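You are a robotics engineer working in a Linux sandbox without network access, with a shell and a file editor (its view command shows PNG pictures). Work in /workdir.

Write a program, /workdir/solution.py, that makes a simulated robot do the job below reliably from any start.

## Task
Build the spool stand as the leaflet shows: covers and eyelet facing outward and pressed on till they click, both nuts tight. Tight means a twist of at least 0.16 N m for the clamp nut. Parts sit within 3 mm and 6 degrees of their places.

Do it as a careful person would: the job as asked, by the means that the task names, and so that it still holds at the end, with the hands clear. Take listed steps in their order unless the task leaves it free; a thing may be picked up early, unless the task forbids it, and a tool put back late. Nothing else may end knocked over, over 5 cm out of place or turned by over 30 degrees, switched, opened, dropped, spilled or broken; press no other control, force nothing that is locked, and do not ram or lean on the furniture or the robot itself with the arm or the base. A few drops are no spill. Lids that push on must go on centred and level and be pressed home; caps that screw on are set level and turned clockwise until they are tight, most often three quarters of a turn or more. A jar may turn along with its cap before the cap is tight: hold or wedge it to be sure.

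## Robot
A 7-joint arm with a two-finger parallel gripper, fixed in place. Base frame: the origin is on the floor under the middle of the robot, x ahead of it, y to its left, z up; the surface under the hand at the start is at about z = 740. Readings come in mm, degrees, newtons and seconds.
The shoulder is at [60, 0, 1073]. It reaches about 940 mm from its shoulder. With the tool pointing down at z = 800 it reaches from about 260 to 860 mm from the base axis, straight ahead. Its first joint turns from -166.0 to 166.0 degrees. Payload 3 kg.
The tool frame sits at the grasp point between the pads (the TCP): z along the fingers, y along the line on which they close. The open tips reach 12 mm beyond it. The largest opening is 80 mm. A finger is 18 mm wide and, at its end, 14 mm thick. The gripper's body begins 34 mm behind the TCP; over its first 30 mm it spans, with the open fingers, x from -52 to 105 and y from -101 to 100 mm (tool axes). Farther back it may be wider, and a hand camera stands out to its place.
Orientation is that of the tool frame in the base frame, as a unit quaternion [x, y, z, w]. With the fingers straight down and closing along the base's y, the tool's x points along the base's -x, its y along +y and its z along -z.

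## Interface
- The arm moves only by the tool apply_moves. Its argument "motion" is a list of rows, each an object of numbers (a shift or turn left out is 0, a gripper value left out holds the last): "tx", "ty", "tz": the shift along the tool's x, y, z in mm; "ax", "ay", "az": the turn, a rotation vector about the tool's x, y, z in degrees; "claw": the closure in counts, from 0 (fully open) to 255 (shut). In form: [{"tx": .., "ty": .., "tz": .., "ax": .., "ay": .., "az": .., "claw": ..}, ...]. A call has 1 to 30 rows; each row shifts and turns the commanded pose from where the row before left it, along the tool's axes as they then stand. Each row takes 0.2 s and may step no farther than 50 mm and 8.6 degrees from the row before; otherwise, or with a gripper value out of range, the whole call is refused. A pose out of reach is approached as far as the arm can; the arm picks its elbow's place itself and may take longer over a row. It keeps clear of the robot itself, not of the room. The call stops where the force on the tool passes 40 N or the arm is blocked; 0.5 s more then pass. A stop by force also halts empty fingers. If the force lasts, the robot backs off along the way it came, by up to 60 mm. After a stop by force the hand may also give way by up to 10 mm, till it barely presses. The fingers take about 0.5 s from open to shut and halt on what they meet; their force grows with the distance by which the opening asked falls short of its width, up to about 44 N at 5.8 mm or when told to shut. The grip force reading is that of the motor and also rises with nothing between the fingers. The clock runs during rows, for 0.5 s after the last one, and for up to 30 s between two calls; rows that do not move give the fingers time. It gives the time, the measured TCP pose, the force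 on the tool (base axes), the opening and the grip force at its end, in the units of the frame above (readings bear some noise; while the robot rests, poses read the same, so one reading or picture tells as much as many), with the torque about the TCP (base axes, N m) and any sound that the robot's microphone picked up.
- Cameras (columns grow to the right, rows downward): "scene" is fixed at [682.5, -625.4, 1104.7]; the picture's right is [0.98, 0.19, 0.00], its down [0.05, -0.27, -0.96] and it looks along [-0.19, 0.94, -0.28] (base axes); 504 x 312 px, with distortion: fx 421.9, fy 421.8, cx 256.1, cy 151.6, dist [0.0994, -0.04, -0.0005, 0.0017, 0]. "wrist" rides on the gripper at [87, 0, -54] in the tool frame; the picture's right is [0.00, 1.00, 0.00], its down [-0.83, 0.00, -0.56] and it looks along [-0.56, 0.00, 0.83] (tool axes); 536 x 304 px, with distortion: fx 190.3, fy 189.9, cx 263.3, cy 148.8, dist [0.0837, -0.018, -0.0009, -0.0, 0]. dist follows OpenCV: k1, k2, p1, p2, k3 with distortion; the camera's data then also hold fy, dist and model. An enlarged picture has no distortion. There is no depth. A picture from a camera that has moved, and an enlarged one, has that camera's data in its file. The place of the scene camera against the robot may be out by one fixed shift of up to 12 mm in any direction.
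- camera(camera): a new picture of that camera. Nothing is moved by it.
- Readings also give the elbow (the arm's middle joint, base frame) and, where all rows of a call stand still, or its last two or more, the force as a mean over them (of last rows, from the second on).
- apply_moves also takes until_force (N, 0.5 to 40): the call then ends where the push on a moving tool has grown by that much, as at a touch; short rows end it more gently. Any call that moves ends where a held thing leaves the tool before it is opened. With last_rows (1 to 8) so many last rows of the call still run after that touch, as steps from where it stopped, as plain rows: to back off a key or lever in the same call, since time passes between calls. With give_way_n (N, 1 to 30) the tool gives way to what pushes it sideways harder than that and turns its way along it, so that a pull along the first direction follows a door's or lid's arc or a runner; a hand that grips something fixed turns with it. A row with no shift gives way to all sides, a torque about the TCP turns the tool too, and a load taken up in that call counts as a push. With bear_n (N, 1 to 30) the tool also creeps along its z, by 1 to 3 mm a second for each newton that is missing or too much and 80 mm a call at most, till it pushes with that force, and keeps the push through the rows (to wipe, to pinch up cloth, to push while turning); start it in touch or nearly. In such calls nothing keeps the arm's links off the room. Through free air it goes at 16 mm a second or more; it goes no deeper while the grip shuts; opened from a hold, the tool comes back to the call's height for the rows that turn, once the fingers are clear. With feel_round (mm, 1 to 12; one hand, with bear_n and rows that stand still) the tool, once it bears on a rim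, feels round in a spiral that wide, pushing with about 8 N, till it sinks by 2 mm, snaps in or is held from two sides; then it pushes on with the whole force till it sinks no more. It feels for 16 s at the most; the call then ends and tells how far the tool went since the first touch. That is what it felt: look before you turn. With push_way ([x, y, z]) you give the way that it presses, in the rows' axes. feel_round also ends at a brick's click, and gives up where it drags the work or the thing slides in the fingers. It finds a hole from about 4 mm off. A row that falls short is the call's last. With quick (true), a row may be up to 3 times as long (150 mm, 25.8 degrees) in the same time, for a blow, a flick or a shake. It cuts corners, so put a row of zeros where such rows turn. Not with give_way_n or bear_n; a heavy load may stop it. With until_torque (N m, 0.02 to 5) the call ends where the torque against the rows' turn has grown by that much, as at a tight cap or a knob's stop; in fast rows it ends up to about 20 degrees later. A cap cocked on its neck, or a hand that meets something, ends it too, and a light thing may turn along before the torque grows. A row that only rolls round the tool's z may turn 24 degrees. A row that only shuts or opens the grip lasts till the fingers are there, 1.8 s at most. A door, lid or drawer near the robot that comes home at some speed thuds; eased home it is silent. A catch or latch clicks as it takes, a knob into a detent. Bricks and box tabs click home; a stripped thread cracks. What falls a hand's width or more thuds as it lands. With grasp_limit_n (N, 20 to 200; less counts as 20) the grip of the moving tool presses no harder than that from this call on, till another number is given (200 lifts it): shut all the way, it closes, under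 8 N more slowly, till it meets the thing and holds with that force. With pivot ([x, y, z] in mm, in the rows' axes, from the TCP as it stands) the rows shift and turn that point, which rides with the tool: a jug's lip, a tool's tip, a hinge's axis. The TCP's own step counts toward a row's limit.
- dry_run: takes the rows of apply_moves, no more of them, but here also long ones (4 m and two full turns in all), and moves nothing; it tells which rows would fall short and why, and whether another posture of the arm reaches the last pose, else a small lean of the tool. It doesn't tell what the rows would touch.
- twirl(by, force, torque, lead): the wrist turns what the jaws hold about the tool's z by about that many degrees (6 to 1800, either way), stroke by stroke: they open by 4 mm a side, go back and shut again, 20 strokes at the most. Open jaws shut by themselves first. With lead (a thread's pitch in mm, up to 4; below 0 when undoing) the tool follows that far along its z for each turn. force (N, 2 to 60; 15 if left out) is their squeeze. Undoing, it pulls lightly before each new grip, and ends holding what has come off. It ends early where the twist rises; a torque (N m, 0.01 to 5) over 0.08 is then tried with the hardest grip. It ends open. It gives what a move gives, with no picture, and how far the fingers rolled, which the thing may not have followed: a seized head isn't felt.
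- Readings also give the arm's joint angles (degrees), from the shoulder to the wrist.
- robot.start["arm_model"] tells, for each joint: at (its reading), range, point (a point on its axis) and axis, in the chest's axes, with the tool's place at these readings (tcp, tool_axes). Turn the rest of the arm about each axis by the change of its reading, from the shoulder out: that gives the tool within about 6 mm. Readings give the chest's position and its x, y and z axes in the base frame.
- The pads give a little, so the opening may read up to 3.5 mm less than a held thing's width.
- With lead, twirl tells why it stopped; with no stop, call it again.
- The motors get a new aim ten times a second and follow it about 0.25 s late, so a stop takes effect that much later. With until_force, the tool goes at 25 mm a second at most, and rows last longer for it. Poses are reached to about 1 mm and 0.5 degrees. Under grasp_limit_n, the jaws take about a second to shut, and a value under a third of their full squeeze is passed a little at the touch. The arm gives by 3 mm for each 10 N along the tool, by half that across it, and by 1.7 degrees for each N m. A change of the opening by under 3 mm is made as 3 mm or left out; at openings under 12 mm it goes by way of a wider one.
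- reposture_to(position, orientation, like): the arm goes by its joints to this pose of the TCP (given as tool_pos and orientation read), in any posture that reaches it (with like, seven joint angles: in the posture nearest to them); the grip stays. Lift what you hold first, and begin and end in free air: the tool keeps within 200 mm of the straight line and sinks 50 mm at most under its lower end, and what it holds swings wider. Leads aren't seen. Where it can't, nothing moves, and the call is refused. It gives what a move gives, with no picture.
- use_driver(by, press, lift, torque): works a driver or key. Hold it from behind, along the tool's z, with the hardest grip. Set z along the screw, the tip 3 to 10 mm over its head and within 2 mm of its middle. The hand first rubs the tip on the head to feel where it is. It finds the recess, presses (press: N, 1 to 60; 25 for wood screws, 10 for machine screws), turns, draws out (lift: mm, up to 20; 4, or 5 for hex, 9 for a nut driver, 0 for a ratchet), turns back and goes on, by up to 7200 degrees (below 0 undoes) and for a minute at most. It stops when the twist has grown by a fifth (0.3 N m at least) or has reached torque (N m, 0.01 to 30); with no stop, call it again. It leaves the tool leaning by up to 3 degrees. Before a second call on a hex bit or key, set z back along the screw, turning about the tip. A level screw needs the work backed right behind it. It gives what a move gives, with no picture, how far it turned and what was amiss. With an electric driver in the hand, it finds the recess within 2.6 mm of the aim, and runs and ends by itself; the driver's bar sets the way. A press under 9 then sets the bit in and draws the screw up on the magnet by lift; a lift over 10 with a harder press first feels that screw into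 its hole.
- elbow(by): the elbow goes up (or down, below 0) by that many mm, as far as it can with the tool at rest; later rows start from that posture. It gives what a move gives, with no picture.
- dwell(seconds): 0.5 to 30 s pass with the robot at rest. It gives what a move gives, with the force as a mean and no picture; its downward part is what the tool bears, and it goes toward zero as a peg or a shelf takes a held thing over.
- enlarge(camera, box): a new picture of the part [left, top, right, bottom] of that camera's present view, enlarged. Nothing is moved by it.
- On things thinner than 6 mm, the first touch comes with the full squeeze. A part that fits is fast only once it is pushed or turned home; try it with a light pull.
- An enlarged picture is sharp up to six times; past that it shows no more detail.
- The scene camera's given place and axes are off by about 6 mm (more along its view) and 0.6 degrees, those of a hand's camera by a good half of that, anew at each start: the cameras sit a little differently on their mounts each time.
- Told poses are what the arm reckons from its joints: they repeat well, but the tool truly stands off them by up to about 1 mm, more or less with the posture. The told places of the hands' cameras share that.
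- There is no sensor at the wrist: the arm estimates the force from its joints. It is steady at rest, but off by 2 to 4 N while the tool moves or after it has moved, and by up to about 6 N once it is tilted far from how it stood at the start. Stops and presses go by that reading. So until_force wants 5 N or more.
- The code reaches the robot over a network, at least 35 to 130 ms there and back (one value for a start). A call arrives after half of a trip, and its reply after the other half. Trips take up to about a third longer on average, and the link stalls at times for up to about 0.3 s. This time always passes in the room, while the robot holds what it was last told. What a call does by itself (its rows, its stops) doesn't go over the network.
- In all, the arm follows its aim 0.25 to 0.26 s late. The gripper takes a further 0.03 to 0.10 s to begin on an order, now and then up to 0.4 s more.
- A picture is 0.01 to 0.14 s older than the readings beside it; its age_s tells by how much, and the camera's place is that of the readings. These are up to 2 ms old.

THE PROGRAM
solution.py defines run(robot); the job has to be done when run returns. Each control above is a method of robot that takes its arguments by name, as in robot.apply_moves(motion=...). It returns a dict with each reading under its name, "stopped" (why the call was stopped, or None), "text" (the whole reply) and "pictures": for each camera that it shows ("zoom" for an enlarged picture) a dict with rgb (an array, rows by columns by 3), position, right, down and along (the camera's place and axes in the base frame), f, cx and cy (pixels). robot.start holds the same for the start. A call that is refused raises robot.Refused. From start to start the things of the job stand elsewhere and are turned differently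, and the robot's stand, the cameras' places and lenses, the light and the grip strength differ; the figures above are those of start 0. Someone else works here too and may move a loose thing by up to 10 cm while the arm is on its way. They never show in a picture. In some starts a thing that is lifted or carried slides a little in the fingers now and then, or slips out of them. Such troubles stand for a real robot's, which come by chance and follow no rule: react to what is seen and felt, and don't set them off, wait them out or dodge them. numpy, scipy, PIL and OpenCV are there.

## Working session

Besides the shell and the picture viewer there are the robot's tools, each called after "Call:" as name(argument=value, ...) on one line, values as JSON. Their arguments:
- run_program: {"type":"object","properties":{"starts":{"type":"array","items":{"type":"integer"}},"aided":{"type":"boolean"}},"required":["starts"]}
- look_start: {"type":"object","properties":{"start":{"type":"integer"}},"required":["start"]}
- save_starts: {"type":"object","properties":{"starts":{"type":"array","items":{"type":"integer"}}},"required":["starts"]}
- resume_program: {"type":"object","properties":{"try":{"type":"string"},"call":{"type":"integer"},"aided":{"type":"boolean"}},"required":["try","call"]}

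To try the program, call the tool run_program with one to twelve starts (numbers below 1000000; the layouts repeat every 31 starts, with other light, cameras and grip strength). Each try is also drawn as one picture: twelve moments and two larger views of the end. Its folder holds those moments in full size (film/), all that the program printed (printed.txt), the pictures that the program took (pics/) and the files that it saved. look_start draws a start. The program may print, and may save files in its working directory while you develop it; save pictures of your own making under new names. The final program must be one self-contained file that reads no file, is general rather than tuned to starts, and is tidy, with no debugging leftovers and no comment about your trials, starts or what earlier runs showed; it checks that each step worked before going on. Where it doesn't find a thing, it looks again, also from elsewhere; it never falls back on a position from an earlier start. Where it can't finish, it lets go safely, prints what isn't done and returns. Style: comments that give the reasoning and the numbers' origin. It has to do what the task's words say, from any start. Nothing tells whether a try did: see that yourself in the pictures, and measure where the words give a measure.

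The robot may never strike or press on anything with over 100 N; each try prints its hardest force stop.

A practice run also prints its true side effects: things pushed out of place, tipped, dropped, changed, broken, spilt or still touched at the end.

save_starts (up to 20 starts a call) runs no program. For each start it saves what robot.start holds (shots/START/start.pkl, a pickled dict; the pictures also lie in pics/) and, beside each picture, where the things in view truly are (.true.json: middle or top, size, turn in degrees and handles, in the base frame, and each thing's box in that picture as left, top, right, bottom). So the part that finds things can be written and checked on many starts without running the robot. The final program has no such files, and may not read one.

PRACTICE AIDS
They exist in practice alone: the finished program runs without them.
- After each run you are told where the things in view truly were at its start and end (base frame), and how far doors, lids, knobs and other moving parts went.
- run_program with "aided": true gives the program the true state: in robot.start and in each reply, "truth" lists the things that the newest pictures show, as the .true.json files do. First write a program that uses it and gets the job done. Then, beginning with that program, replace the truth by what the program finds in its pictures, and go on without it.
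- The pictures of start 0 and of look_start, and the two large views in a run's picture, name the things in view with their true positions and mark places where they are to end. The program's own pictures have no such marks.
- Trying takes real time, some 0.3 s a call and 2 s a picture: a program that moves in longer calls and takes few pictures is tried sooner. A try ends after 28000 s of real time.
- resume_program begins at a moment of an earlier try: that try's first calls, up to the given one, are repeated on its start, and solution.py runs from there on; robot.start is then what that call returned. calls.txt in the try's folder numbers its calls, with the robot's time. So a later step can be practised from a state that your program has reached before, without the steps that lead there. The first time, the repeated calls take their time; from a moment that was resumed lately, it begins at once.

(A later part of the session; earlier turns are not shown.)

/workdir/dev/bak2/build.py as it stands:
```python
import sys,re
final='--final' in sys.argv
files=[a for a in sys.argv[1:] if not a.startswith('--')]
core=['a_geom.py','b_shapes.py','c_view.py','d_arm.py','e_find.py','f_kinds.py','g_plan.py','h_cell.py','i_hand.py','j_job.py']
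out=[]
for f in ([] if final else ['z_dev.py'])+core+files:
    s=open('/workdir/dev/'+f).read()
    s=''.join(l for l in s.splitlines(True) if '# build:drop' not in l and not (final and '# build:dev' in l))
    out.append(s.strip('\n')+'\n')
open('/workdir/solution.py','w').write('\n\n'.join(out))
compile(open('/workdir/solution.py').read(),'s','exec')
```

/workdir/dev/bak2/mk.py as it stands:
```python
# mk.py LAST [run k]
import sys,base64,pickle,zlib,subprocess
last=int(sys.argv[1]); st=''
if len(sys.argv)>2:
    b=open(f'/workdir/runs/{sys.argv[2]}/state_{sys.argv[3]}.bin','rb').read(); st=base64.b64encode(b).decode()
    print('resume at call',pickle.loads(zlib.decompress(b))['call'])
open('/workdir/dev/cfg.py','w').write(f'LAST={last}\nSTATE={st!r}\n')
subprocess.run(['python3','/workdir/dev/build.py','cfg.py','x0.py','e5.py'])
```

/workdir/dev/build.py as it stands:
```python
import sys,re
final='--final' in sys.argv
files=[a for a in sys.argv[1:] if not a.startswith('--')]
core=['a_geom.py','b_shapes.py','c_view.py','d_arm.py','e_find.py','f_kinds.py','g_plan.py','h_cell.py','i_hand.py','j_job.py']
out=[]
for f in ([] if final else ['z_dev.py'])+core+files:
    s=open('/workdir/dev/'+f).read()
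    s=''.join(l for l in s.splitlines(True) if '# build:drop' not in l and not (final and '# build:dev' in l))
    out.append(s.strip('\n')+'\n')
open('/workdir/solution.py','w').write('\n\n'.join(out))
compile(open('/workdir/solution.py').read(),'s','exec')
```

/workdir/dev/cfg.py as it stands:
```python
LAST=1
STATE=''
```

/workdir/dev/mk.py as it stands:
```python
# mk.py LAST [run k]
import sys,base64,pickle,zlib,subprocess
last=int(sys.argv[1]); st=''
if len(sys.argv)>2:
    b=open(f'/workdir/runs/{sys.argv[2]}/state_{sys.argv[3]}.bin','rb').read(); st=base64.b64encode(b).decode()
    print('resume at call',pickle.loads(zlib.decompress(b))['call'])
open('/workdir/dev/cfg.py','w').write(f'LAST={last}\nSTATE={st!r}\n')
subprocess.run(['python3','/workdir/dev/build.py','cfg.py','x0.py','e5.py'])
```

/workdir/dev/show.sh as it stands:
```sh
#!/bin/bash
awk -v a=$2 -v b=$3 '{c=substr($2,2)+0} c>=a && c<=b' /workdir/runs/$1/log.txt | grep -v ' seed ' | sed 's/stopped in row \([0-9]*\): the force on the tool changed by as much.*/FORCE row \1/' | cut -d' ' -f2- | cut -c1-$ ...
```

Call:
run_program(starts=[2,4], aided=true)

```text
start 2: the program ran to its end; ended at 219 s after 140 calls; force stops 0; side effects: none; picture: runs/032_start2/film.png
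truly, at the start (base frame, mm): spool stand base middle [548.0, 478.0, 767.0], turned -39.0 degrees; roller rail middle [424.0, 712.0, 757.0], turned 129.0 degrees; roller bearing middle [394.0, 544.0, 755.0], turned -46.0 degrees; roller bearing middle [356.0, 584.0, 755.0], turned -46.0 degrees; roller rail middle [846.0, 352.0, 757.0], turned -71.0 degrees; roller bearing middle [644.0, 330.0, 755.0], turned -58.0 degrees; roller bearing middle [673.0, 283.0, 755.0], turned -58.0 degrees; clamp bar middle [639.0, 221.0, 758.0], turned -58.0 degrees; filament guide middle [264.0, 575.0, 753.0], turned 161.0 degrees; rail cover middle [383.0, 657.0, 760.0], turned -46.0 degrees; clamp nut middle [374.0, 783.0, 754.0], turned -118.0 degrees; rail cover middle [752.0, 291.0, 760.0], turned -58.0 degrees; clamp nut middle [797.0, 185.0, 754.0], turned -140.0 degrees; guide eyelet middle [328.0, 606.0, 756.0], turned 39.0 degrees; stand clamp board middle [734.0, 280.0, 748.0], turned -58.0 degrees; stand rail board middle [368.0, 643.0, 748.0], turned -46.0 degrees
truly, at the end (base frame, mm): spool stand base middle [548.0, 478.0, 767.0], turned -39.0 degrees; roller rail middle [572.0, 458.0, 772.0], turned 51.0 degrees; roller bearing middle [394.0, 544.0, 755.0], turned -46.0 degrees; roller bearing middle [356.0, 584.0, 755.0], turned -46.0 degrees; roller rail middle [846.0, 352.0, 757.0], turned -71.0 degrees; roller bearing middle [644.0, 330.0, 755.0], turned -58.0 degrees; roller bearing middle [673.0, 283.0, 755.0], turned -58.0 degrees; clamp bar middle [639.0, 221.0, 758.0], turned -58.0 degrees; filament guide middle [264.0, 575.0, 753.0], turned 161.0 degrees; rail cover middle [383.0, 657.0, 760.0], turned -46.0 degrees; clamp nut middle [374.0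, 783.0, 754.0], turned -118.0 degrees; rail cover middle [752.0, 291.0, 760.0], turned -58.0 degrees; clamp nut middle [797.0, 185.0, 754.0], turned -140.0 degrees; guide eyelet middle [328.0, 606.0, 756.0], turned 39.0 degrees; stand clamp board middle [734.0, 280.0, 748.0], turned -58.0 degrees; stand rail board middle [368.0, 643.0, 748.0], turned -46.0 degrees

start 4: the program ran to its end; ended at 213 s after 137 calls; force stops 0; side effects: none; picture: runs/032_start4/film.png
truly, at the start (base frame, mm): spool stand base middle [562.0, 380.0, 767.0], turned -36.0 degrees; roller rail middle [447.0, 661.0, 757.0], turned 117.0 degrees; roller bearing middle [396.0, 464.0, 755.0], turned -48.0 degrees; roller bearing middle [359.0, 504.0, 755.0], turned -48.0 degrees; roller rail middle [897.0, 301.0, 756.0], turned -101.0 degrees; roller bearing middle [692.0, 215.0, 755.0], turned -47.0 degrees; roller bearing middle [729.0, 175.0, 755.0], turned -47.0 degrees; clamp bar middle [708.0, 107.0, 758.0], turned -47.0 degrees; filament guide middle [229.0, 514.0, 753.0], turned 122.0 degrees; rail cover middle [387.0, 578.0, 760.0], turned -48.0 degrees; clamp nut middle [303.0, 535.0, 754.0], turned -142.0 degrees; rail cover middle [804.0, 198.0, 760.0], turned -47.0 degrees; clamp nut middle [737.0, 127.0, 754.0], turned -147.0 degrees; guide eyelet middle [456.0, 516.0, 756.0], turned 2.0 degrees; stand rail board middle [372.0, 564.0, 748.0], turned -48.0 degrees
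truly, at the end (base frame, mm): spool stand base middle [562.0, 380.0, 767.0], turned -36.0 degrees; roller rail middle [587.0, 362.0, 772.0], turned 54.0 degrees; roller bearing middle [396.0, 464.0, 755.0], turned -48.0 degrees; roller bearing middle [359.0, 504.0, 755.0], turned -48.0 degrees; roller rail middle [897.0, 301.0, 756.0], turned -101.0 degrees; roller bearing middle [692.0, 215.0, 755.0], turned -47.0 degrees; roller bearing middle [729.0, 175.0, 755.0], turned -47.0 degrees; clamp bar middle [708.0, 107.0, 758.0], turned -47.0 degrees; filament guide middle [229.0, 514.0, 753.0], turned 122.0 degrees; rail cover middle [387.0, 578.0, 760.0], turned -48.0 degrees; clamp nut middle [303.0, 535.0, 754.0], turned -142.0 degrees; rail cover middle [804.0, 198.0, 760.0], turned -47.0 degrees; clamp nut middle [737.0, 127.0, 754.0], turned -147.0 degrees; guide eyelet middle [456.0, 516.0, 756.0], turned 2.0 degrees; stand clamp board middle [790.0, 184.0, 748.0], turned -47.0 degrees; stand rail board middle [372.0, 564.0, 748.0], turned -48.0 degrees
```

```bash
cd /workdir/dev; python3 mk.py 13
```

```text
(no output)
```

Call:
run_program(starts=[2,4,5,7,8,9,10,12,13,14,16,19], aided=true)

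```text
start 2: the program ran to its end; ended at 316 s after 189 calls; force stops 0; side effects: stand rail1 is still touched; picture: runs/033_start2/film.png
truly, at the start (base frame, mm): spool stand base middle [548.0, 478.0, 767.0], turned -39.0 degrees; roller rail middle [424.0, 712.0, 757.0], turned 129.0 degrees; roller bearing middle [394.0, 544.0, 755.0], turned -46.0 degrees; roller bearing middle [356.0, 584.0, 755.0], turned -46.0 degrees; roller rail middle [846.0, 352.0, 757.0], turned -71.0 degrees; roller bearing middle [644.0, 330.0, 755.0], turned -58.0 degrees; roller bearing middle [673.0, 283.0, 755.0], turned -58.0 degrees; clamp bar middle [639.0, 221.0, 758.0], turned -58.0 degrees; filament guide middle [264.0, 575.0, 753.0], turned 161.0 degrees; rail cover middle [383.0, 657.0, 760.0], turned -46.0 degrees; clamp nut middle [374.0, 783.0, 754.0], turned -118.0 degrees; rail cover middle [752.0, 291.0, 760.0], turned -58.0 degrees; clamp nut middle [797.0, 185.0, 754.0], turned -140.0 degrees; guide eyelet middle [328.0, 606.0, 756.0], turned 39.0 degrees; stand clamp board middle [734.0, 280.0, 748.0], turned -58.0 degrees; stand rail board middle [368.0, 643.0, 748.0], turned -46.0 degrees
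truly, at the end (base frame, mm): spool stand base middle [548.0, 478.0, 767.0], turned -39.0 degrees; roller rail middle [572.0, 459.0, 772.0], turned 51.0 degrees; roller bearing middle [394.0, 544.0, 755.0], turned -46.0 degrees; roller bearing middle [356.0, 584.0, 755.0], turned -46.0 degrees; roller rail middle [524.0, 499.0, 831.0], turned -129.0 degrees; roller bearing middle [644.0, 330.0, 755.0], turned -58.0 degrees; roller bearing middle [673.0, 283.0, 755.0], turned -58.0 degrees; clamp bar middle [639.0, 221.0, 758.0], turned -58.0 degrees; filament guide middle [264.0, 575.0, 753.0], turned 161.0 degrees; rail cover middle [383.0, 657.0, 760.0], turned -46.0 degrees; clamp nut middle [374.0, 783.0, 754.0], turned -118.0 degrees; rail cover middle [752.0, 291.0, 760.0], turned -58.0 degrees; clamp nut middle [797.0, 185.0, 754.0], turned -140.0 degrees; guide eyelet middle [328.0, 606.0, 756.0], turned 39.0 degrees; stand rail board middle [368.0, 643.0, 748.0], turned -46.0 degrees; stand clamp board middle [734.0, 280.0, 748.0], turned -58.0 degrees
failed Setback('no place to set the rail down') 1

start 4: the program ran to its end; ended at 2978 s after 2588 calls; force stops 4, the hardest at 115 N; side effects: none; picture: runs/033_start4/film.png
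truly, at the start (base frame, mm): spool stand base middle [562.0, 380.0, 767.0], turned -36.0 degrees; roller rail middle [447.0, 661.0, 757.0], turned 117.0 degrees; roller bearing middle [396.0, 464.0, 755.0], turned -48.0 degrees; roller bearing middle [359.0, 504.0, 755.0], turned -48.0 degrees; roller rail middle [897.0, 301.0, 756.0], turned -101.0 degrees; roller bearing middle [692.0, 215.0, 755.0], turned -47.0 degrees; roller bearing middle [729.0, 175.0, 755.0], turned -47.0 degrees; clamp bar middle [708.0, 107.0, 758.0], turned -47.0 degrees; filament guide middle [229.0, 514.0, 753.0], turned 122.0 degrees; rail cover middle [387.0, 578.0, 760.0], turned -48.0 degrees; clamp nut middle [303.0, 535.0, 754.0], turned -142.0 degrees; rail cover middle [804.0, 198.0, 760.0], turned -47.0 degrees; clamp nut middle [737.0, 127.0, 754.0], turned -147.0 degrees; guide eyelet middle [456.0, 516.0, 756.0], turned 2.0 degrees; stand rail board middle [372.0, 564.0, 748.0], turned -48.0 degrees
truly, at the end (base frame, mm): spool stand base middle [561.0, 379.0, 767.0], turned -37.0 degrees; roller rail middle [586.0, 360.0, 772.0], turned 53.0 degrees; roller bearing middle [510.0, 364.0, 782.0], turned 142.0 degrees; roller rail middle [536.0, 397.0, 772.0], turned -127.0 degrees; roller bearing middle [612.0, 393.0, 782.0], turned 55.0 degrees; roller bearing middle [562.0, 325.0, 782.0], turned -125.0 degrees; clamp bar middle [561.0, 378.0, 778.0], turned 143.0 degrees; filament guide middle [512.0, 313.0, 777.0], turned -37.0 degrees; rail cover middle [529.0, 402.0, 778.0], turned -127.0 degrees; clamp nut middle [506.0, 419.0, 789.0], turned 43.0 degrees; rail cover middle [593.0, 355.0, 778.0], turned 53.0 degrees; clamp nut middle [616.0, 338.0, 789.0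], turned 23.0 degrees; guide eyelet middle [445.0, 221.0, 747.0], turned -53.0 degrees; stand clamp board middle [791.0, 184.0, 748.0], turned -47.0 degrees
failed Setback('no eyelet in sight') 12

start 5: the program ran to its end; ended at 2333 s after 1398 calls; force stops 0; side effects: none; picture: runs/033_start5/film.png
truly, at the start (base frame, mm): spool stand base middle [569.0, 380.0, 767.0], turned -43.0 degrees; roller rail middle [477.0, 725.0, 754.0], turned -89.0 degrees; roller bearing middle [373.0, 483.0, 755.0], turned -53.0 degrees; roller bearing middle [340.0, 526.0, 755.0], turned -53.0 degrees; roller rail middle [850.0, 269.0, 757.0], turned 161.0 degrees; roller bearing middle [659.0, 241.0, 755.0], turned -48.0 degrees; roller bearing middle [696.0, 201.0, 755.0], turned -48.0 degrees; clamp bar middle [674.0, 133.0, 758.0], turned -48.0 degrees; filament guide middle [252.0, 481.0, 753.0], turned -147.0 degrees; rail cover middle [374.0, 597.0, 760.0], turned -53.0 degrees; clamp nut middle [426.0, 524.0, 754.0], turned -156.0 degrees; rail cover middle [771.0, 222.0, 760.0], turned -48.0 degrees; clamp nut middle [814.0, 111.0, 754.0], turned 120.0 degrees; guide eyelet middle [313.0, 486.0, 756.0], turned 24.0 degrees
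truly, at the end (base frame, mm): spool stand base middle [568.0, 379.0, 767.0], turned -43.0 degrees; roller rail middle [545.0, 401.0, 772.0], turned -133.0 degrees; roller bearing middle [516.0, 371.0, 782.0], turned 137.0 degrees; roller bearing middle [573.0, 432.0, 782.0], turned -135.0 degrees; roller rail middle [591.0, 358.0, 772.0], turned 47.0 degrees; roller bearing middle [621.0, 388.0, 782.0], turned 45.0 degrees; roller bearing middle [563.0, 327.0, 782.0], turned -42.0 degrees; clamp bar middle [568.0, 379.0, 778.0], turned 137.0 degrees; filament guide middle [512.0, 319.0, 777.0], turned -43.0 degrees; rail cover middle [539.0, 407.0, 778.0], turned -133.0 degrees; clamp nut middle [618.0, 333.0, 789.0], turned 108.0 degrees; rail cover middle [598.0, 352.0, 778.0], turned 47.0 degrees; clamp nut middle [518.0, 425.0, 789.0], turned -149.0 degrees; guide eyelet middle [508.0, 315.0, 793.0], turned 137.0 degrees; stand clamp board middle [757.0, 209.0, 748.0], turned -48.0 degrees; stand rail board middle [362.0, 589.0, 748.0], turned -52.0 degrees
done

start 7: the program ran to its end; ended at 1982 s after 1209 calls; force stops 0; side effects: none; picture: runs/033_start7/film.png
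truly, at the start (base frame, mm): spool stand base middle [503.0, 353.0, 767.0], turned -38.0 degrees; roller rail middle [411.0, 671.0, 757.0], turned -45.0 degrees; roller bearing middle [372.0, 449.0, 755.0], turned -44.0 degrees; roller bearing middle [333.0, 487.0, 755.0], turned -44.0 degrees; roller rail middle [808.0, 282.0, 755.0], turned 48.0 degrees; roller bearing middle [596.0, 157.0, 755.0], turned -36.0 degrees; roller bearing middle [640.0, 124.0, 755.0], turned -36.0 degrees; clamp bar middle [632.0, 54.0, 758.0], turned -36.0 degrees; filament guide middle [221.0, 470.0, 753.0], turned 54.0 degrees; rail cover middle [357.0, 562.0, 760.0], turned -44.0 degrees; clamp nut middle [286.0, 533.0, 754.0], turned -44.0 degrees; rail cover middle [710.0, 161.0, 760.0], turned -36.0 degrees; clamp nut middle [642.0, 226.0, 754.0], turned 133.0 degrees; guide eyelet middle [322.0, 439.0, 756.0], turned 48.0 degrees; stand clamp board middle [698.0, 144.0, 748.0], turned -36.0 degrees
truly, at the end (base frame, mm): spool stand base middle [503.0, 353.0, 767.0], turned -38.0 degrees; roller rail middle [479.0, 372.0, 772.0], turned -128.0 degrees; roller bearing middle [554.0, 365.0, 782.0], turned 50.0 degrees; roller bearing middle [452.0, 340.0, 782.0], turned 141.0 degrees; roller rail middle [527.0, 333.0, 772.0], turned 52.0 degrees; roller bearing middle [503.0, 299.0, 782.0], turned 54.0 degrees; roller bearing middle [504.0, 406.0, 782.0], turned 142.0 degrees; clamp bar middle [503.0, 353.0, 778.0], turned -38.0 degrees; filament guide middle [452.0, 289.0, 777.0], turned -38.0 degrees; rail cover middle [472.0, 378.0, 778.0], turned -128.0 degrees; clamp nut middle [449.0, 395.0, 789.0], turned -158.0 degrees; rail cover middle [534.0, 328.0, 778.0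], turned 52.0 degrees; clamp nut middle [556.0, 311.0, 789.0], turned 79.0 degrees; guide eyelet middle [448.0, 284.0, 793.0], turned 142.0 degrees; stand rail board middle [342.0, 548.0, 748.0], turned -44.0 degrees; stand clamp board middle [699.0, 146.0, 748.0], turned -36.0 degrees
done

start 8: the program ran to its end; ended at 2663 s after 1700 calls; force stops 0; side effects: none; picture: runs/033_start8/film.png
truly, at the start (base frame, mm): spool stand base middle [475.0, 293.0, 767.0], turned 127.0 degrees; roller rail middle [392.0, 644.0, 754.0], turned 85.0 degrees; roller bearing middle [306.0, 401.0, 755.0], turned -49.0 degrees; roller bearing middle [270.0, 442.0, 755.0], turned -49.0 degrees; roller rail middle [727.0, 184.0, 757.0], turned -43.0 degrees; roller bearing middle [560.0, 137.0, 755.0], turned -43.0 degrees; roller bearing middle [601.0, 100.0, 755.0], turned -43.0 degrees; clamp bar middle [584.0, 31.0, 758.0], turned -43.0 degrees; filament guide middle [199.0, 442.0, 753.0], turned 178.0 degrees; rail cover middle [301.0, 515.0, 760.0], turned -49.0 degrees; clamp nut middle [245.0, 476.0, 754.0], turned 175.0 degrees; rail cover middle [674.0, 127.0, 760.0], turned -43.0 degrees; clamp nut middle [722.0, 23.0, 754.0], turned -120.0 degrees; guide eyelet middle [219.0, 375.0, 756.0], turned 5.0 degrees; stand rail board middle [285.0, 502.0, 748.0], turned -49.0 degrees; teal t-shirt middle [141.0, 744.0, 784.0], its own corners (two of the hem, then the upper outer ends) [[213.0, 683.0, 743.0], [120.0, 738.0, 742.0], [289.0, 778.0, 752.0], [147.0, 653.0, 741.0]], the middle of its top edge [85.0, 845.0, 745.0], 12% lying open
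truly, at the end (base frame, mm): spool stand base middle [476.0, 294.0, 767.0], turned 127.0 degrees; roller rail middle [495.0, 269.0, 772.0], turned 37.0 degrees; roller bearing middle [423.0, 296.0, 782.0], turned -145.0 degrees; roller bearing middle [462.0, 243.0, 782.0], turned -53.0 degrees; roller rail middle [458.0, 320.0, 772.0], turned -143.0 degrees; roller bearing middle [491.0, 346.0, 782.0], turned 128.0 degrees; roller bearing middle [530.0, 293.0, 782.0], turned -143.0 degrees; clamp bar middle [477.0, 294.0, 778.0], turned 127.0 degrees; filament guide middle [542.0, 343.0, 777.0], turned 127.0 degrees; rail cover middle [453.0, 327.0, 778.0], turned -143.0 degrees; clamp nut middle [436.0, 349.0, 789.0], turned 38.0 degrees; rail cover middle [500.0, 262.0, 778.0], turned 37.0 degrees; clamp nut middle [517.0, 240.0, 789.0], turned -139.0 degrees; guide eyelet middle [547.0, 347.0, 793.0], turned -53.0 degrees; spool stand leaflet middle [713.0, 550.0, 873.0], turned -51.0 degrees; stand clamp board middle [660.0, 113.0, 748.0], turned -43.0 degrees
done

start 9: the program ran to its end; ended at 2697 s after 1996 calls; force stops 0; side effects: none; picture: runs/033_start9/film.png
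truly, at the start (base frame, mm): spool stand base middle [615.0, 302.0, 767.0], turned -30.0 degrees; roller rail middle [475.0, 545.0, 757.0], turned -42.0 degrees; roller bearing middle [443.0, 375.0, 755.0], turned -42.0 degrees; roller bearing middle [402.0, 412.0, 755.0], turned -42.0 degrees; roller rail middle [907.0, 165.0, 757.0], turned -61.0 degrees; roller bearing middle [712.0, 149.0, 755.0], turned -52.0 degrees; roller bearing middle [745.0, 105.0, 755.0], turned -52.0 degrees; clamp bar middle [718.0, 40.0, 758.0], turned -52.0 degrees; filament guide middle [491.0, 427.0, 753.0], turned -23.0 degrees; rail cover middle [423.0, 488.0, 760.0], turned -42.0 degrees; clamp nut middle [362.0, 439.0, 754.0], turned -21.0 degrees; rail cover middle [822.0, 121.0, 760.0], turned -52.0 degrees; clamp nut middle [888.0, 23.0, 754.0], turned 69.0 degrees; guide eyelet middle [366.0, 371.0, 756.0], turned -28.0 degrees; stand rail board middle [409.0, 473.0, 748.0], turned -42.0 degrees
truly, at the end (base frame, mm): spool stand base middle [616.0, 301.0, 767.0], turned -30.0 degrees; roller rail middle [643.0, 285.0, 772.0], turned 60.0 degrees; roller rail middle [589.0, 317.0, 772.0], turned -120.0 degrees; clamp bar middle [616.0, 301.0, 778.0], turned -31.0 degrees; filament guide middle [468.0, 402.0, 759.0], turned -2.0 degrees; rail cover middle [582.0, 322.0, 778.0], turned -120.0 degrees; clamp nut middle [557.0, 335.0, 789.0], turned 156.0 degrees; rail cover middle [650.0, 281.0, 778.0], turned 60.0 degrees; clamp nut middle [675.0, 267.0, 789.0], turned -26.0 degrees; guide eyelet middle [385.0, 359.0, 756.0], turned -25.0 degrees; stand rail board middle [425.0, 462.0, 748.0], turned -40.0 degrees; teal t-shirt middle [282.0, 744.0, 784.0], its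 own corners (two of the hem, then the upper outer ends) [[354.0, 683.0, 743.0], [261.0, 738.0, 742.0], [430.0, 778.0, 752.0], [289.0, 653.0, 741.0]], the middle of its top edge [227.0, 845.0, 745.0], 12% lying open; spool stand leaflet middle [826.0, 552.0, 873.0], turned -51.0 degrees
failed Setback('the fingers missed the guide') 11

start 10: the program ran to its end; ended at 2474 s after 1640 calls; force stops 0; side effects: none; picture: runs/033_start10/film.png
truly, at the start (base frame, mm): spool stand base middle [574.0, 336.0, 767.0], turned -129.0 degrees; roller rail middle [400.0, 534.0, 757.0], turned -45.0 degrees; roller bearing middle [359.0, 366.0, 755.0], turned -45.0 degrees; roller bearing middle [320.0, 405.0, 755.0], turned -45.0 degrees; roller rail middle [782.0, 145.0, 757.0], turned -43.0 degrees; roller bearing middle [616.0, 99.0, 755.0], turned -43.0 degrees; roller bearing middle [656.0, 61.0, 755.0], turned -43.0 degrees; clamp bar middle [639.0, -8.0, 758.0], turned -43.0 degrees; filament guide middle [247.0, 391.0, 753.0], turned 45.0 degrees; rail cover middle [345.0, 480.0, 760.0], turned -45.0 degrees; clamp nut middle [274.0, 451.0, 754.0], turned -45.0 degrees; rail cover middle [730.0, 89.0, 760.0], turned -43.0 degrees; clamp nut middle [740.0, 14.0, 754.0], turned 172.0 degrees; guide eyelet middle [243.0, 348.0, 756.0], turned 43.0 degrees; stand rail board middle [331.0, 465.0, 748.0], turned -45.0 degrees; teal t-shirt middle [176.0, 709.0, 784.0], its own corners (two of the hem, then the upper outer ends) [[248.0, 648.0, 743.0], [155.0, 703.0, 742.0], [324.0, 743.0, 752.0], [183.0, 618.0, 741.0]], the middle of its top edge [121.0, 810.0, 745.0], 12% lying open
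truly, at the end (base frame, mm): spool stand base middle [572.0, 335.0, 767.0], turned -129.0 degrees; roller rail middle [552.0, 311.0, 772.0], turned -39.0 degrees; roller bearing middle [519.0, 336.0, 782.0], turned -41.0 degrees; roller bearing middle [559.0, 387.0, 782.0], turned 51.0 degrees; roller rail middle [591.0, 360.0, 772.0], turned 141.0 degrees; roller bearing middle [625.0, 335.0, 782.0], turned 142.0 degrees; roller bearing middle [584.0, 284.0, 782.0], turned 143.0 degrees; clamp bar middle [572.0, 336.0, 778.0], turned 52.0 degrees; filament guide middle [507.0, 387.0, 777.0], turned -129.0 degrees; rail cover middle [597.0, 367.0, 778.0], turned 141.0 degrees; clamp nut middle [529.0, 282.0, 789.0], turned 108.0 degrees; rail cover middle [547.0, 304.0, 778.0], turned -39.0 degrees; clamp nut middle [614.0, 389.0, 789.0], turned -170.0 degrees; guide eyelet middle [503.0, 390.0, 793.0], turned -129.0 degrees; stand rail board middle [331.0, 466.0, 748.0], turned -45.0 degrees; spool stand leaflet middle [729.0, 533.0, 873.0], turned -47.0 degrees
done

start 12: the program ran to its end; ended at 3323 s after 2654 calls; force stops 1, the hardest at 40 N; side effects: none; picture: runs/033_start12/film.png
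truly, at the start (base frame, mm): spool stand base middle [573.0, 331.0, 767.0], turned -41.0 degrees; roller rail middle [463.0, 638.0, 749.0], turned -54.0 degrees; roller bearing middle [372.0, 387.0, 755.0], turned -51.0 degrees; roller bearing middle [338.0, 430.0, 755.0], turned -51.0 degrees; roller rail middle [810.0, 185.0, 757.0], turned -39.0 degrees; roller bearing middle [648.0, 126.0, 755.0], turned -39.0 degrees; roller bearing middle [691.0, 92.0, 755.0], turned -39.0 degrees; clamp bar middle [680.0, 22.0, 758.0], turned -39.0 degrees; filament guide middle [278.0, 378.0, 753.0], turned 124.0 degrees; rail cover middle [371.0, 501.0, 760.0], turned -51.0 degrees; clamp nut middle [287.0, 467.0, 754.0], turned 50.0 degrees; rail cover middle [762.0, 125.0, 760.0], turned -39.0 degrees; clamp nut middle [806.0, 47.0, 754.0], turned -41.0 degrees; guide eyelet middle [428.0, 428.0, 756.0], turned 52.0 degrees; stand rail board middle [355.0, 489.0, 748.0], turned -51.0 degrees
truly, at the end (base frame, mm): spool stand base middle [573.0, 331.0, 767.0], turned -41.0 degrees; roller rail middle [550.0, 351.0, 772.0], turned -131.0 degrees; roller rail middle [597.0, 310.0, 772.0], turned 49.0 degrees; clamp bar middle [573.0, 331.0, 778.0], turned -41.0 degrees; filament guide middle [328.0, 571.0, 759.0], turned -147.0 degrees; rail cover middle [604.0, 305.0, 778.0], turned 49.0 degrees; clamp nut middle [522.0, 375.0, 789.0], turned 82.0 degrees; rail cover middle [543.0, 357.0, 778.0], turned -131.0 degrees; clamp nut middle [625.0, 287.0, 789.0], turned -98.0 degrees; guide eyelet middle [427.0, 427.0, 756.0], turned 51.0 degrees; stand rail board middle [355.0, 489.0, 748.0], turned -51.0 degrees; teal t-shirt middle [211.0, 744.0, 784.0], its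 own corners (two of the hem, then the upper outer ends) [[284.0, 683.0, 743.0], [190.0, 738.0, 742.0], [359.0, 778.0, 752.0], [218.0, 653.0, 741.0]], the middle of its top edge [156.0, 845.0, 745.0], 12% lying open
failed Setback('no good hold on the guide') 11

start 13: the program ran to its end; ended at 2094 s after 1329 calls; force stops 0; side effects: none; picture: runs/033_start13/film.png
truly, at the start (base frame, mm): spool stand base middle [596.0, 391.0, 767.0], turned -46.0 degrees; roller rail middle [474.0, 638.0, 757.0], turned -175.0 degrees; roller bearing middle [430.0, 437.0, 755.0], turned -45.0 degrees; roller bearing middle [391.0, 476.0, 755.0], turned -45.0 degrees; roller rail middle [861.0, 229.0, 757.0], turned -70.0 degrees; roller bearing middle [656.0, 171.0, 755.0], turned -49.0 degrees; roller bearing middle [692.0, 130.0, 755.0], turned -49.0 degrees; clamp bar middle [668.0, 63.0, 758.0], turned -49.0 degrees; filament guide middle [346.0, 435.0, 753.0], turned -22.0 degrees; rail cover middle [416.0, 550.0, 760.0], turned -45.0 degrees; clamp nut middle [257.0, 472.0, 754.0], turned -138.0 degrees; rail cover middle [768.0, 149.0, 760.0], turned -49.0 degrees; clamp nut middle [776.0, 10.0, 754.0], turned -2.0 degrees; guide eyelet middle [586.0, 542.0, 756.0], turned -139.0 degrees
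truly, at the end (base frame, mm): spool stand base middle [595.0, 391.0, 767.0], turned -46.0 degrees; roller rail middle [573.0, 413.0, 772.0], turned -136.0 degrees; roller bearing middle [648.0, 396.0, 782.0], turned -136.0 degrees; roller bearing middle [542.0, 385.0, 782.0], turned 46.0 degrees; roller rail middle [616.0, 368.0, 772.0], turned 44.0 degrees; roller bearing middle [587.0, 338.0, 782.0], turned 44.0 degrees; roller bearing middle [603.0, 443.0, 782.0], turned -138.0 degrees; clamp bar middle [595.0, 391.0, 778.0], turned 134.0 degrees; filament guide middle [535.0, 334.0, 777.0], turned -46.0 degrees; rail cover middle [567.0, 420.0, 778.0], turned -136.0 degrees; clamp nut middle [548.0, 440.0, 789.0], turned -126.0 degrees; rail cover middle [622.0, 361.0, 778.0], turned 44.0 degrees; clamp nut middle [642.0, 341.0, 789.0], turned -20.0 degrees; guide eyelet middle [531.0, 330.0, 793.0], turned -46.0 degrees; stand rail board middle [402.0, 536.0, 748.0], turned -45.0 degrees; spool stand leaflet middle [783.0, 542.0, 873.0], turned -44.0 degrees
done

start 14: the program ran to its end; ended at 2244 s after 1355 calls; force stops 0; side effects: none; picture: runs/033_start14/film.png
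truly, at the start (base frame, mm): spool stand base middle [578.0, 468.0, 767.0], turned -52.0 degrees; roller rail middle [438.0, 762.0, 757.0], turned -179.0 degrees; roller bearing middle [392.0, 538.0, 755.0], turned -45.0 degrees; roller bearing middle [353.0, 576.0, 755.0], turned -45.0 degrees; roller rail middle [792.0, 307.0, 757.0], turned -46.0 degrees; roller bearing middle [624.0, 269.0, 755.0], turned -46.0 degrees; roller bearing middle [662.0, 230.0, 755.0], turned -46.0 degrees; clamp bar middle [642.0, 162.0, 758.0], turned -46.0 degrees; filament guide middle [437.0, 582.0, 753.0], turned -47.0 degrees; rail cover middle [378.0, 651.0, 760.0], turned -45.0 degrees; clamp nut middle [211.0, 586.0, 754.0], turned 39.0 degrees; rail cover middle [737.0, 254.0, 760.0], turned -46.0 degrees; clamp nut middle [815.0, 199.0, 754.0], turned 24.0 degrees; guide eyelet middle [374.0, 501.0, 756.0], turned -94.0 degrees; stand clamp board middle [723.0, 240.0, 748.0], turned -46.0 degrees
truly, at the end (base frame, mm): spool stand base middle [576.0, 468.0, 767.0], turned -52.0 degrees; roller rail middle [557.0, 492.0, 772.0], turned -142.0 degrees; roller bearing middle [563.0, 416.0, 782.0], turned -52.0 degrees; roller bearing middle [523.0, 467.0, 782.0], turned 129.0 degrees; roller rail middle [595.0, 443.0, 772.0], turned 38.0 degrees; roller bearing middle [629.0, 468.0, 782.0], turned 40.0 degrees; roller bearing middle [589.0, 519.0, 782.0], turned 129.0 degrees; clamp bar middle [577.0, 467.0, 778.0], turned -52.0 degrees; filament guide middle [511.0, 417.0, 777.0], turned -52.0 degrees; rail cover middle [552.0, 499.0, 778.0], turned -142.0 degrees; clamp nut middle [534.0, 521.0, 789.0], turned 126.0 degrees; rail cover middle [601.0, 436.0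, 778.0], turned 38.0 degrees; clamp nut middle [618.0, 414.0, 789.0], turned 7.0 degrees; guide eyelet middle [506.0, 413.0, 793.0], turned -52.0 degrees; stand rail board middle [364.0, 637.0, 748.0], turned -45.0 degrees; stand clamp board middle [723.0, 239.0, 748.0], turned -45.0 degrees
done

start 16: the program ran to its end; ended at 2001 s after 1251 calls; force stops 0; side effects: none; picture: runs/033_start16/film.png
truly, at the start (base frame, mm): spool stand base middle [435.0, 471.0, 767.0], turned 53.0 degrees; roller rail middle [267.0, 691.0, 757.0], turned 113.0 degrees; roller bearing middle [218.0, 508.0, 755.0], turned -45.0 degrees; roller bearing middle [179.0, 547.0, 755.0], turned -45.0 degrees; roller rail middle [660.0, 295.0, 757.0], turned -45.0 degrees; roller bearing middle [493.0, 255.0, 755.0], turned -45.0 degrees; roller bearing middle [532.0, 216.0, 755.0], turned -45.0 degrees; clamp bar middle [513.0, 147.0, 758.0], turned -45.0 degrees; filament guide middle [83.0, 540.0, 753.0], turned 11.0 degrees; rail cover middle [204.0, 621.0, 760.0], turned -45.0 degrees; clamp nut middle [268.0, 538.0, 754.0], turned 136.0 degrees; rail cover middle [606.0, 241.0, 760.0], turned -45.0 degrees; clamp nut middle [730.0, 224.0, 754.0], turned 172.0 degrees; guide eyelet middle [179.0, 742.0, 756.0], turned 24.0 degrees; stand clamp board middle [592.0, 227.0, 748.0], turned -45.0 degrees
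truly, at the end (base frame, mm): spool stand base middle [435.0, 471.0, 767.0], turned 52.0 degrees; roller rail middle [455.0, 495.0, 772.0], turned 142.0 degrees; roller bearing middle [422.0, 522.0, 782.0], turned 141.0 degrees; roller bearing middle [383.0, 471.0, 782.0], turned -39.0 degrees; roller rail middle [417.0, 446.0, 772.0], turned -38.0 degrees; roller bearing middle [489.0, 471.0, 782.0], turned -127.0 degrees; roller bearing middle [449.0, 420.0, 782.0], turned -39.0 degrees; clamp bar middle [436.0, 471.0, 778.0], turned -128.0 degrees; filament guide middle [501.0, 421.0, 777.0], turned 52.0 degrees; rail cover middle [460.0, 502.0, 778.0], turned 142.0 degrees; clamp nut middle [477.0, 525.0, 789.0], turned 33.0 degrees; rail cover middle [411.0, 439.0, 778.0], turned -38.0 degrees; clamp nut middle [394.0, 417.0, 789.0], turned -11.0 degrees; guide eyelet middle [505.0, 417.0, 793.0], turned -128.0 degrees; stand clamp board middle [592.0, 227.0, 748.0], turned -45.0 degrees; spool stand leaflet middle [573.0, 691.0, 873.0], turned -49.0 degrees
done

start 19: the program ran to its end; ended at 4582 s after 3606 calls; force stops 0; side effects: stand nut1 on the floor; picture: runs/033_start19/film.png
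truly, at the start (base frame, mm): spool stand base middle [637.0, 464.0, 767.0], turned 45.0 degrees; roller rail middle [445.0, 697.0, 757.0], turned 82.0 degrees; roller bearing middle [419.0, 505.0, 755.0], turned -35.0 degrees; roller bearing middle [374.0, 537.0, 755.0], turned -35.0 degrees; roller rail middle [878.0, 286.0, 757.0], turned 85.0 degrees; roller bearing middle [687.0, 263.0, 755.0], turned -51.0 degrees; roller bearing middle [722.0, 220.0, 755.0], turned -51.0 degrees; clamp bar middle [696.0, 154.0, 758.0], turned -51.0 degrees; filament guide middle [304.0, 511.0, 753.0], turned 55.0 degrees; rail cover middle [386.0, 615.0, 760.0], turned -35.0 degrees; clamp nut middle [321.0, 575.0, 754.0], turned -35.0 degrees; rail cover middle [798.0, 238.0, 760.0], turned -51.0 degrees; clamp nut middle [812.0, 104.0, 754.0], turned 124.0 degrees; guide eyelet middle [343.0, 464.0, 756.0], turned 30.0 degrees; stand rail board middle [375.0, 598.0, 748.0], turned -35.0 degrees
truly, at the end (base frame, mm): spool stand base middle [637.0, 463.0, 767.0], turned 45.0 degrees; roller rail middle [615.0, 441.0, 772.0], turned -45.0 degrees; roller rail middle [659.0, 486.0, 772.0], turned 135.0 degrees; clamp bar middle [638.0, 464.0, 778.0], turned -135.0 degrees; filament guide middle [305.0, 514.0, 753.0], turned 52.0 degrees; rail cover middle [609.0, 435.0, 778.0], turned -45.0 degrees; clamp nut middle [264.0, 605.0, 754.0], turned -157.0 degrees; rail cover middle [666.0, 492.0, 778.0], turned 135.0 degrees; guide eyelet middle [342.0, 467.0, 756.0], turned 30.0 degrees; stand rail board middle [373.0, 603.0, 748.0], turned -36.0 degrees; teal t-shirt middle [247.0, 850.0, 784.0], its own corners (two of the hem, then the upper outer ends) [[319.0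, 789.0, 743.0], [226.0, 844.0, 742.0], [395.0, 884.0, 752.0], [253.0, 759.0, 741.0]], the middle of its top edge [191.0, 951.0, 745.0], 12% lying open
failed Setback('no good hold on the nut') 9
```

```bash
cd /workdir/dev; for k in 2 4 5 7 8 9 10 12 13 14 16 19; do echo "== $k: $(grep SETBACK /workdir/runs/033_start$k/log.txt | cut -d' ' -f2,4- | cut -c1-48 | head -14 | tr '\n' ';')"; done
```

```text
== 2: #189 the rail has slid in the fingers;#189 no place to set the rail down;#189 no place to set the rail down;#189 no place to set the rail down;#189 no place to set the rail down;#189 no place to set the rail down;#189 no place to set the rail down;#189 no place to set the rail down;#189 no place to set the rail down;#189 no place to set the rail down;
== 4: #304 stopped in row 1: the force on the tool pas;#466 stopped in row 1: the force on the tool pas;#478 stopped in row 1: the force on the tool pas;#490 stopped in row 1: the force on the tool pas;#722 the cover has slid in the fingers;#729 can't make out the cover in the hand;#786 the cover has slid in the fingers;#788 can't make out the cover in the hand;#1501 the eyelet has fallen off;#1618 no eyelet in sight;#1739 no eyelet in sight;#1860 no eyelet in sight;#1981 no eyelet in sight;#2102 no eyelet in sight;
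== 5: #1209 stopped in row 2: the force on the tool ch;#1225 stopped in row 2: the force on the tool ch;#1241 stopped in row 2: the force on the tool ch;
== 7: 
== 8: #1252 the eyelet has fallen off;#1334 the eyelet has fallen off;#1442 the eyelet has fallen off;#1525 the eyelet has fallen off;#1635 the eyelet has fallen off;
== 9: #265 the bearing has slid in the fingers;#420 stopped in row 2: the force on the tool cha;#541 stopped in row 2: the held thing left the t;#663 no bearing in sight;#926 the fingers missed the cover;#1483 stopped in row 7: the held thing left the ;#1521 stopped in row 2: the force on the tool ch;#1532 stopped in row 2: the force on the tool ch;#1540 the guide has slipped;#1699 no good hold on the guide;#1781 the fingers missed the guide;#1793 the fingers missed the guide;#1889 the fingers missed the guide;#1901 the fingers missed the guide;
== 10: #231 stopped in row 2: the force on the tool cha;#428 the bearing has slid in the fingers;#672 stopped in row 5: the held thing left the t;#962 stopped in row 1: the held thing left the t;#1519 the guide didn't go in;
== 12: #98 stopped in row 2: the held thing left the to;#521 the bearing didn't go in;#525 the bearing has slid in the fingers;#695 stopped in row 13: the held thing left the ;#736 stopped in row 1: the force on the tool pas;#1342 stopped in row 18: the held thing left the;#1487 no good hold on the guide;#1632 no good hold on the guide;#1777 no good hold on the guide;#1922 no good hold on the guide;#2067 no good hold on the guide;#2219 no good hold on the guide;#2364 no good hold on the guide;#2509 no good hold on the guide;
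== 13: 
== 14: 
== 16: #213 stopped in row 15: the held thing left the ;
== 19: #604 the base wasn't where it had been;#1053 no good hold on the nut;#1337 no good hold on the nut;#1616 no good hold on the nut;#1903 no good hold on the nut;#2188 no good hold on the nut;#2473 no good hold on the nut;#2755 no good hold on the nut;#3039 no good hold on the nut;#3322 no good hold on the nut;#3606 no good hold on the nut;
```

```bash
cd /workdir/dev; ./show.sh 033_start2 140 200 170 | head -30
```

```text
#144 inspect 0.74 0.78 0.2 [([-0.4 0.8 -0.1] [-0.3 0.4 -0.1]) ([-0.2 0.8 -0.6] [-0.1 0.5 0])]
#151 put [0.12 -0.41 0.47] [0 0 0] [35.4 53.5 36.2 103.5 2.8 26.6 92.3]
#154 plan rail 8.4 w 60 tcp [0 15.5 19] z [0 -0.81 -0.59] cam 0.81 to ([295 542 748] [0 1 0])
#157 locate rail 5 0.9 [-1.6 0.8 0] [232.4 650 756.5] [0 0 1]
#163 grip -1.1 28.6 [0.4 0.65 0.37] [-0.1 0.5 -0.3] [-0.4 -0.8 -0.7] [75.2 70.2 20.4 59 -60.3 96.6 -36.9]
#167 inspect 0.67 0.93 0.4 [([-0.1 0 0.6] [0.1 1.8 0]) ([0.3 0 0.9] [0 -0.6 0])]
#173 put [0.63 0.06 1.45] [0.3 -0.2 -0.1] [0 69.4 57.5 110.9 -30.5 39.3 -87.4]
#176 plan rail 0.3 w 13.3 tcp [6 27.5 6.6] z [0 -1 0] cam 0.0 to None
#179 locate rail 5 0.86 [-1 1.1 0] [302.7 539.5 771.8] [0 1 0]
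#185 grip -0.2 27.5 [-0.32 0.01 -0.19] [0 0.2 0.1] [-0.4 1.3 -0.2] [12.5 59 56.1 110.2 -66.1 51.1 -138.7]
#189 inspect 0.26 0.42 43.9 [([-0.1 0.5 -0.4] [0.2 0 -0.4]) ([6.6 -0.1 9.2] [0.6 86.2 0.5])]
#189 SETBACK the rail has slid in the fingers
#189 STEP 1 rail 1186
#189 SETBACK no place to set the rail down
#189 STEP 1 rail 1193
#189 SETBACK no place to set the rail down
#189 STEP 1 rail 1199
#189 SETBACK no place to set the rail down
#189 STEP 1 rail 1206
#189 SETBACK no place to set the rail down
#189 STEP 1 rail 1213
#189 SETBACK no place to set the rail down
#189 STEP 1 rail 1220
#189 SETBACK no place to set the rail down
#189 STEP 1 rail 1227
#189 SETBACK no place to set the rail down
#189 STEP 1 rail 1234
#189 SETBACK no place to set the rail down
#189 STEP 1 rail 1241
#189 SETBACK no place to set the rail down
```

```bash
cd /workdir; ls; ls dev; wc -l dev/[a-k]_*.py dev/z_dev.py; ls runs | tail -30
```

```text
dev
lay.py
mont.py
pics
runs
shots
solution.py
start0
a_geom.py
b_shapes.py
bak1
bak2
build.py
c_view.py
cfg.py
d_arm.py
e1.py
e2.py
e3.py
e4.py
e5.py
e_find.py
ed.py
f_kinds.py
fit0.pkl
fit1.pkl
g_plan.py
h_cell.py
i_hand.py
j_job.py
k_run.py
log.txt
mk.py
old_arm.py
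rect.py
show.sh
t1.py
t10.py
t2.py
t3.py
t4.py
t5.py
t6.py
t7.py
t8.py
t9.py
t_bench.py
t_col.py
t_dims.py
t_dims2.py
t_find.py
t_find2.py
t_find3.py
t_grasps.py
t_ik.py
t_lib.py
t_m.py
t_plan.py
t_shapes0.py
t_state.py
tr.py
trace.txt
x0.py
x1.py
x2.py
x3.py
x4.py
x_lib.py
z_dev.py
   184 dev/a_geom.py
   102 dev/b_shapes.py
   179 dev/c_view.py
   160 dev/d_arm.py
   302 dev/e_find.py
   144 dev/f_kinds.py
   186 dev/g_plan.py
   372 dev/h_cell.py
   224 dev/i_hand.py
   327 dev/j_job.py
    12 dev/k_run.py
    61 dev/z_dev.py
  2253 total
029_start7
029_start8
029_start9
030_start1
030_start10
030_start11
030_start12
030_start2
030_start3
030_start4
030_start5
030_start6
030_start7
030_start8
030_start9
031_start6
032_start2
032_start4
033_start10
033_start12
033_start13
033_start14
033_start16
033_start19
033_start2
033_start4
033_start5
033_start7
033_start8
033_start9
```

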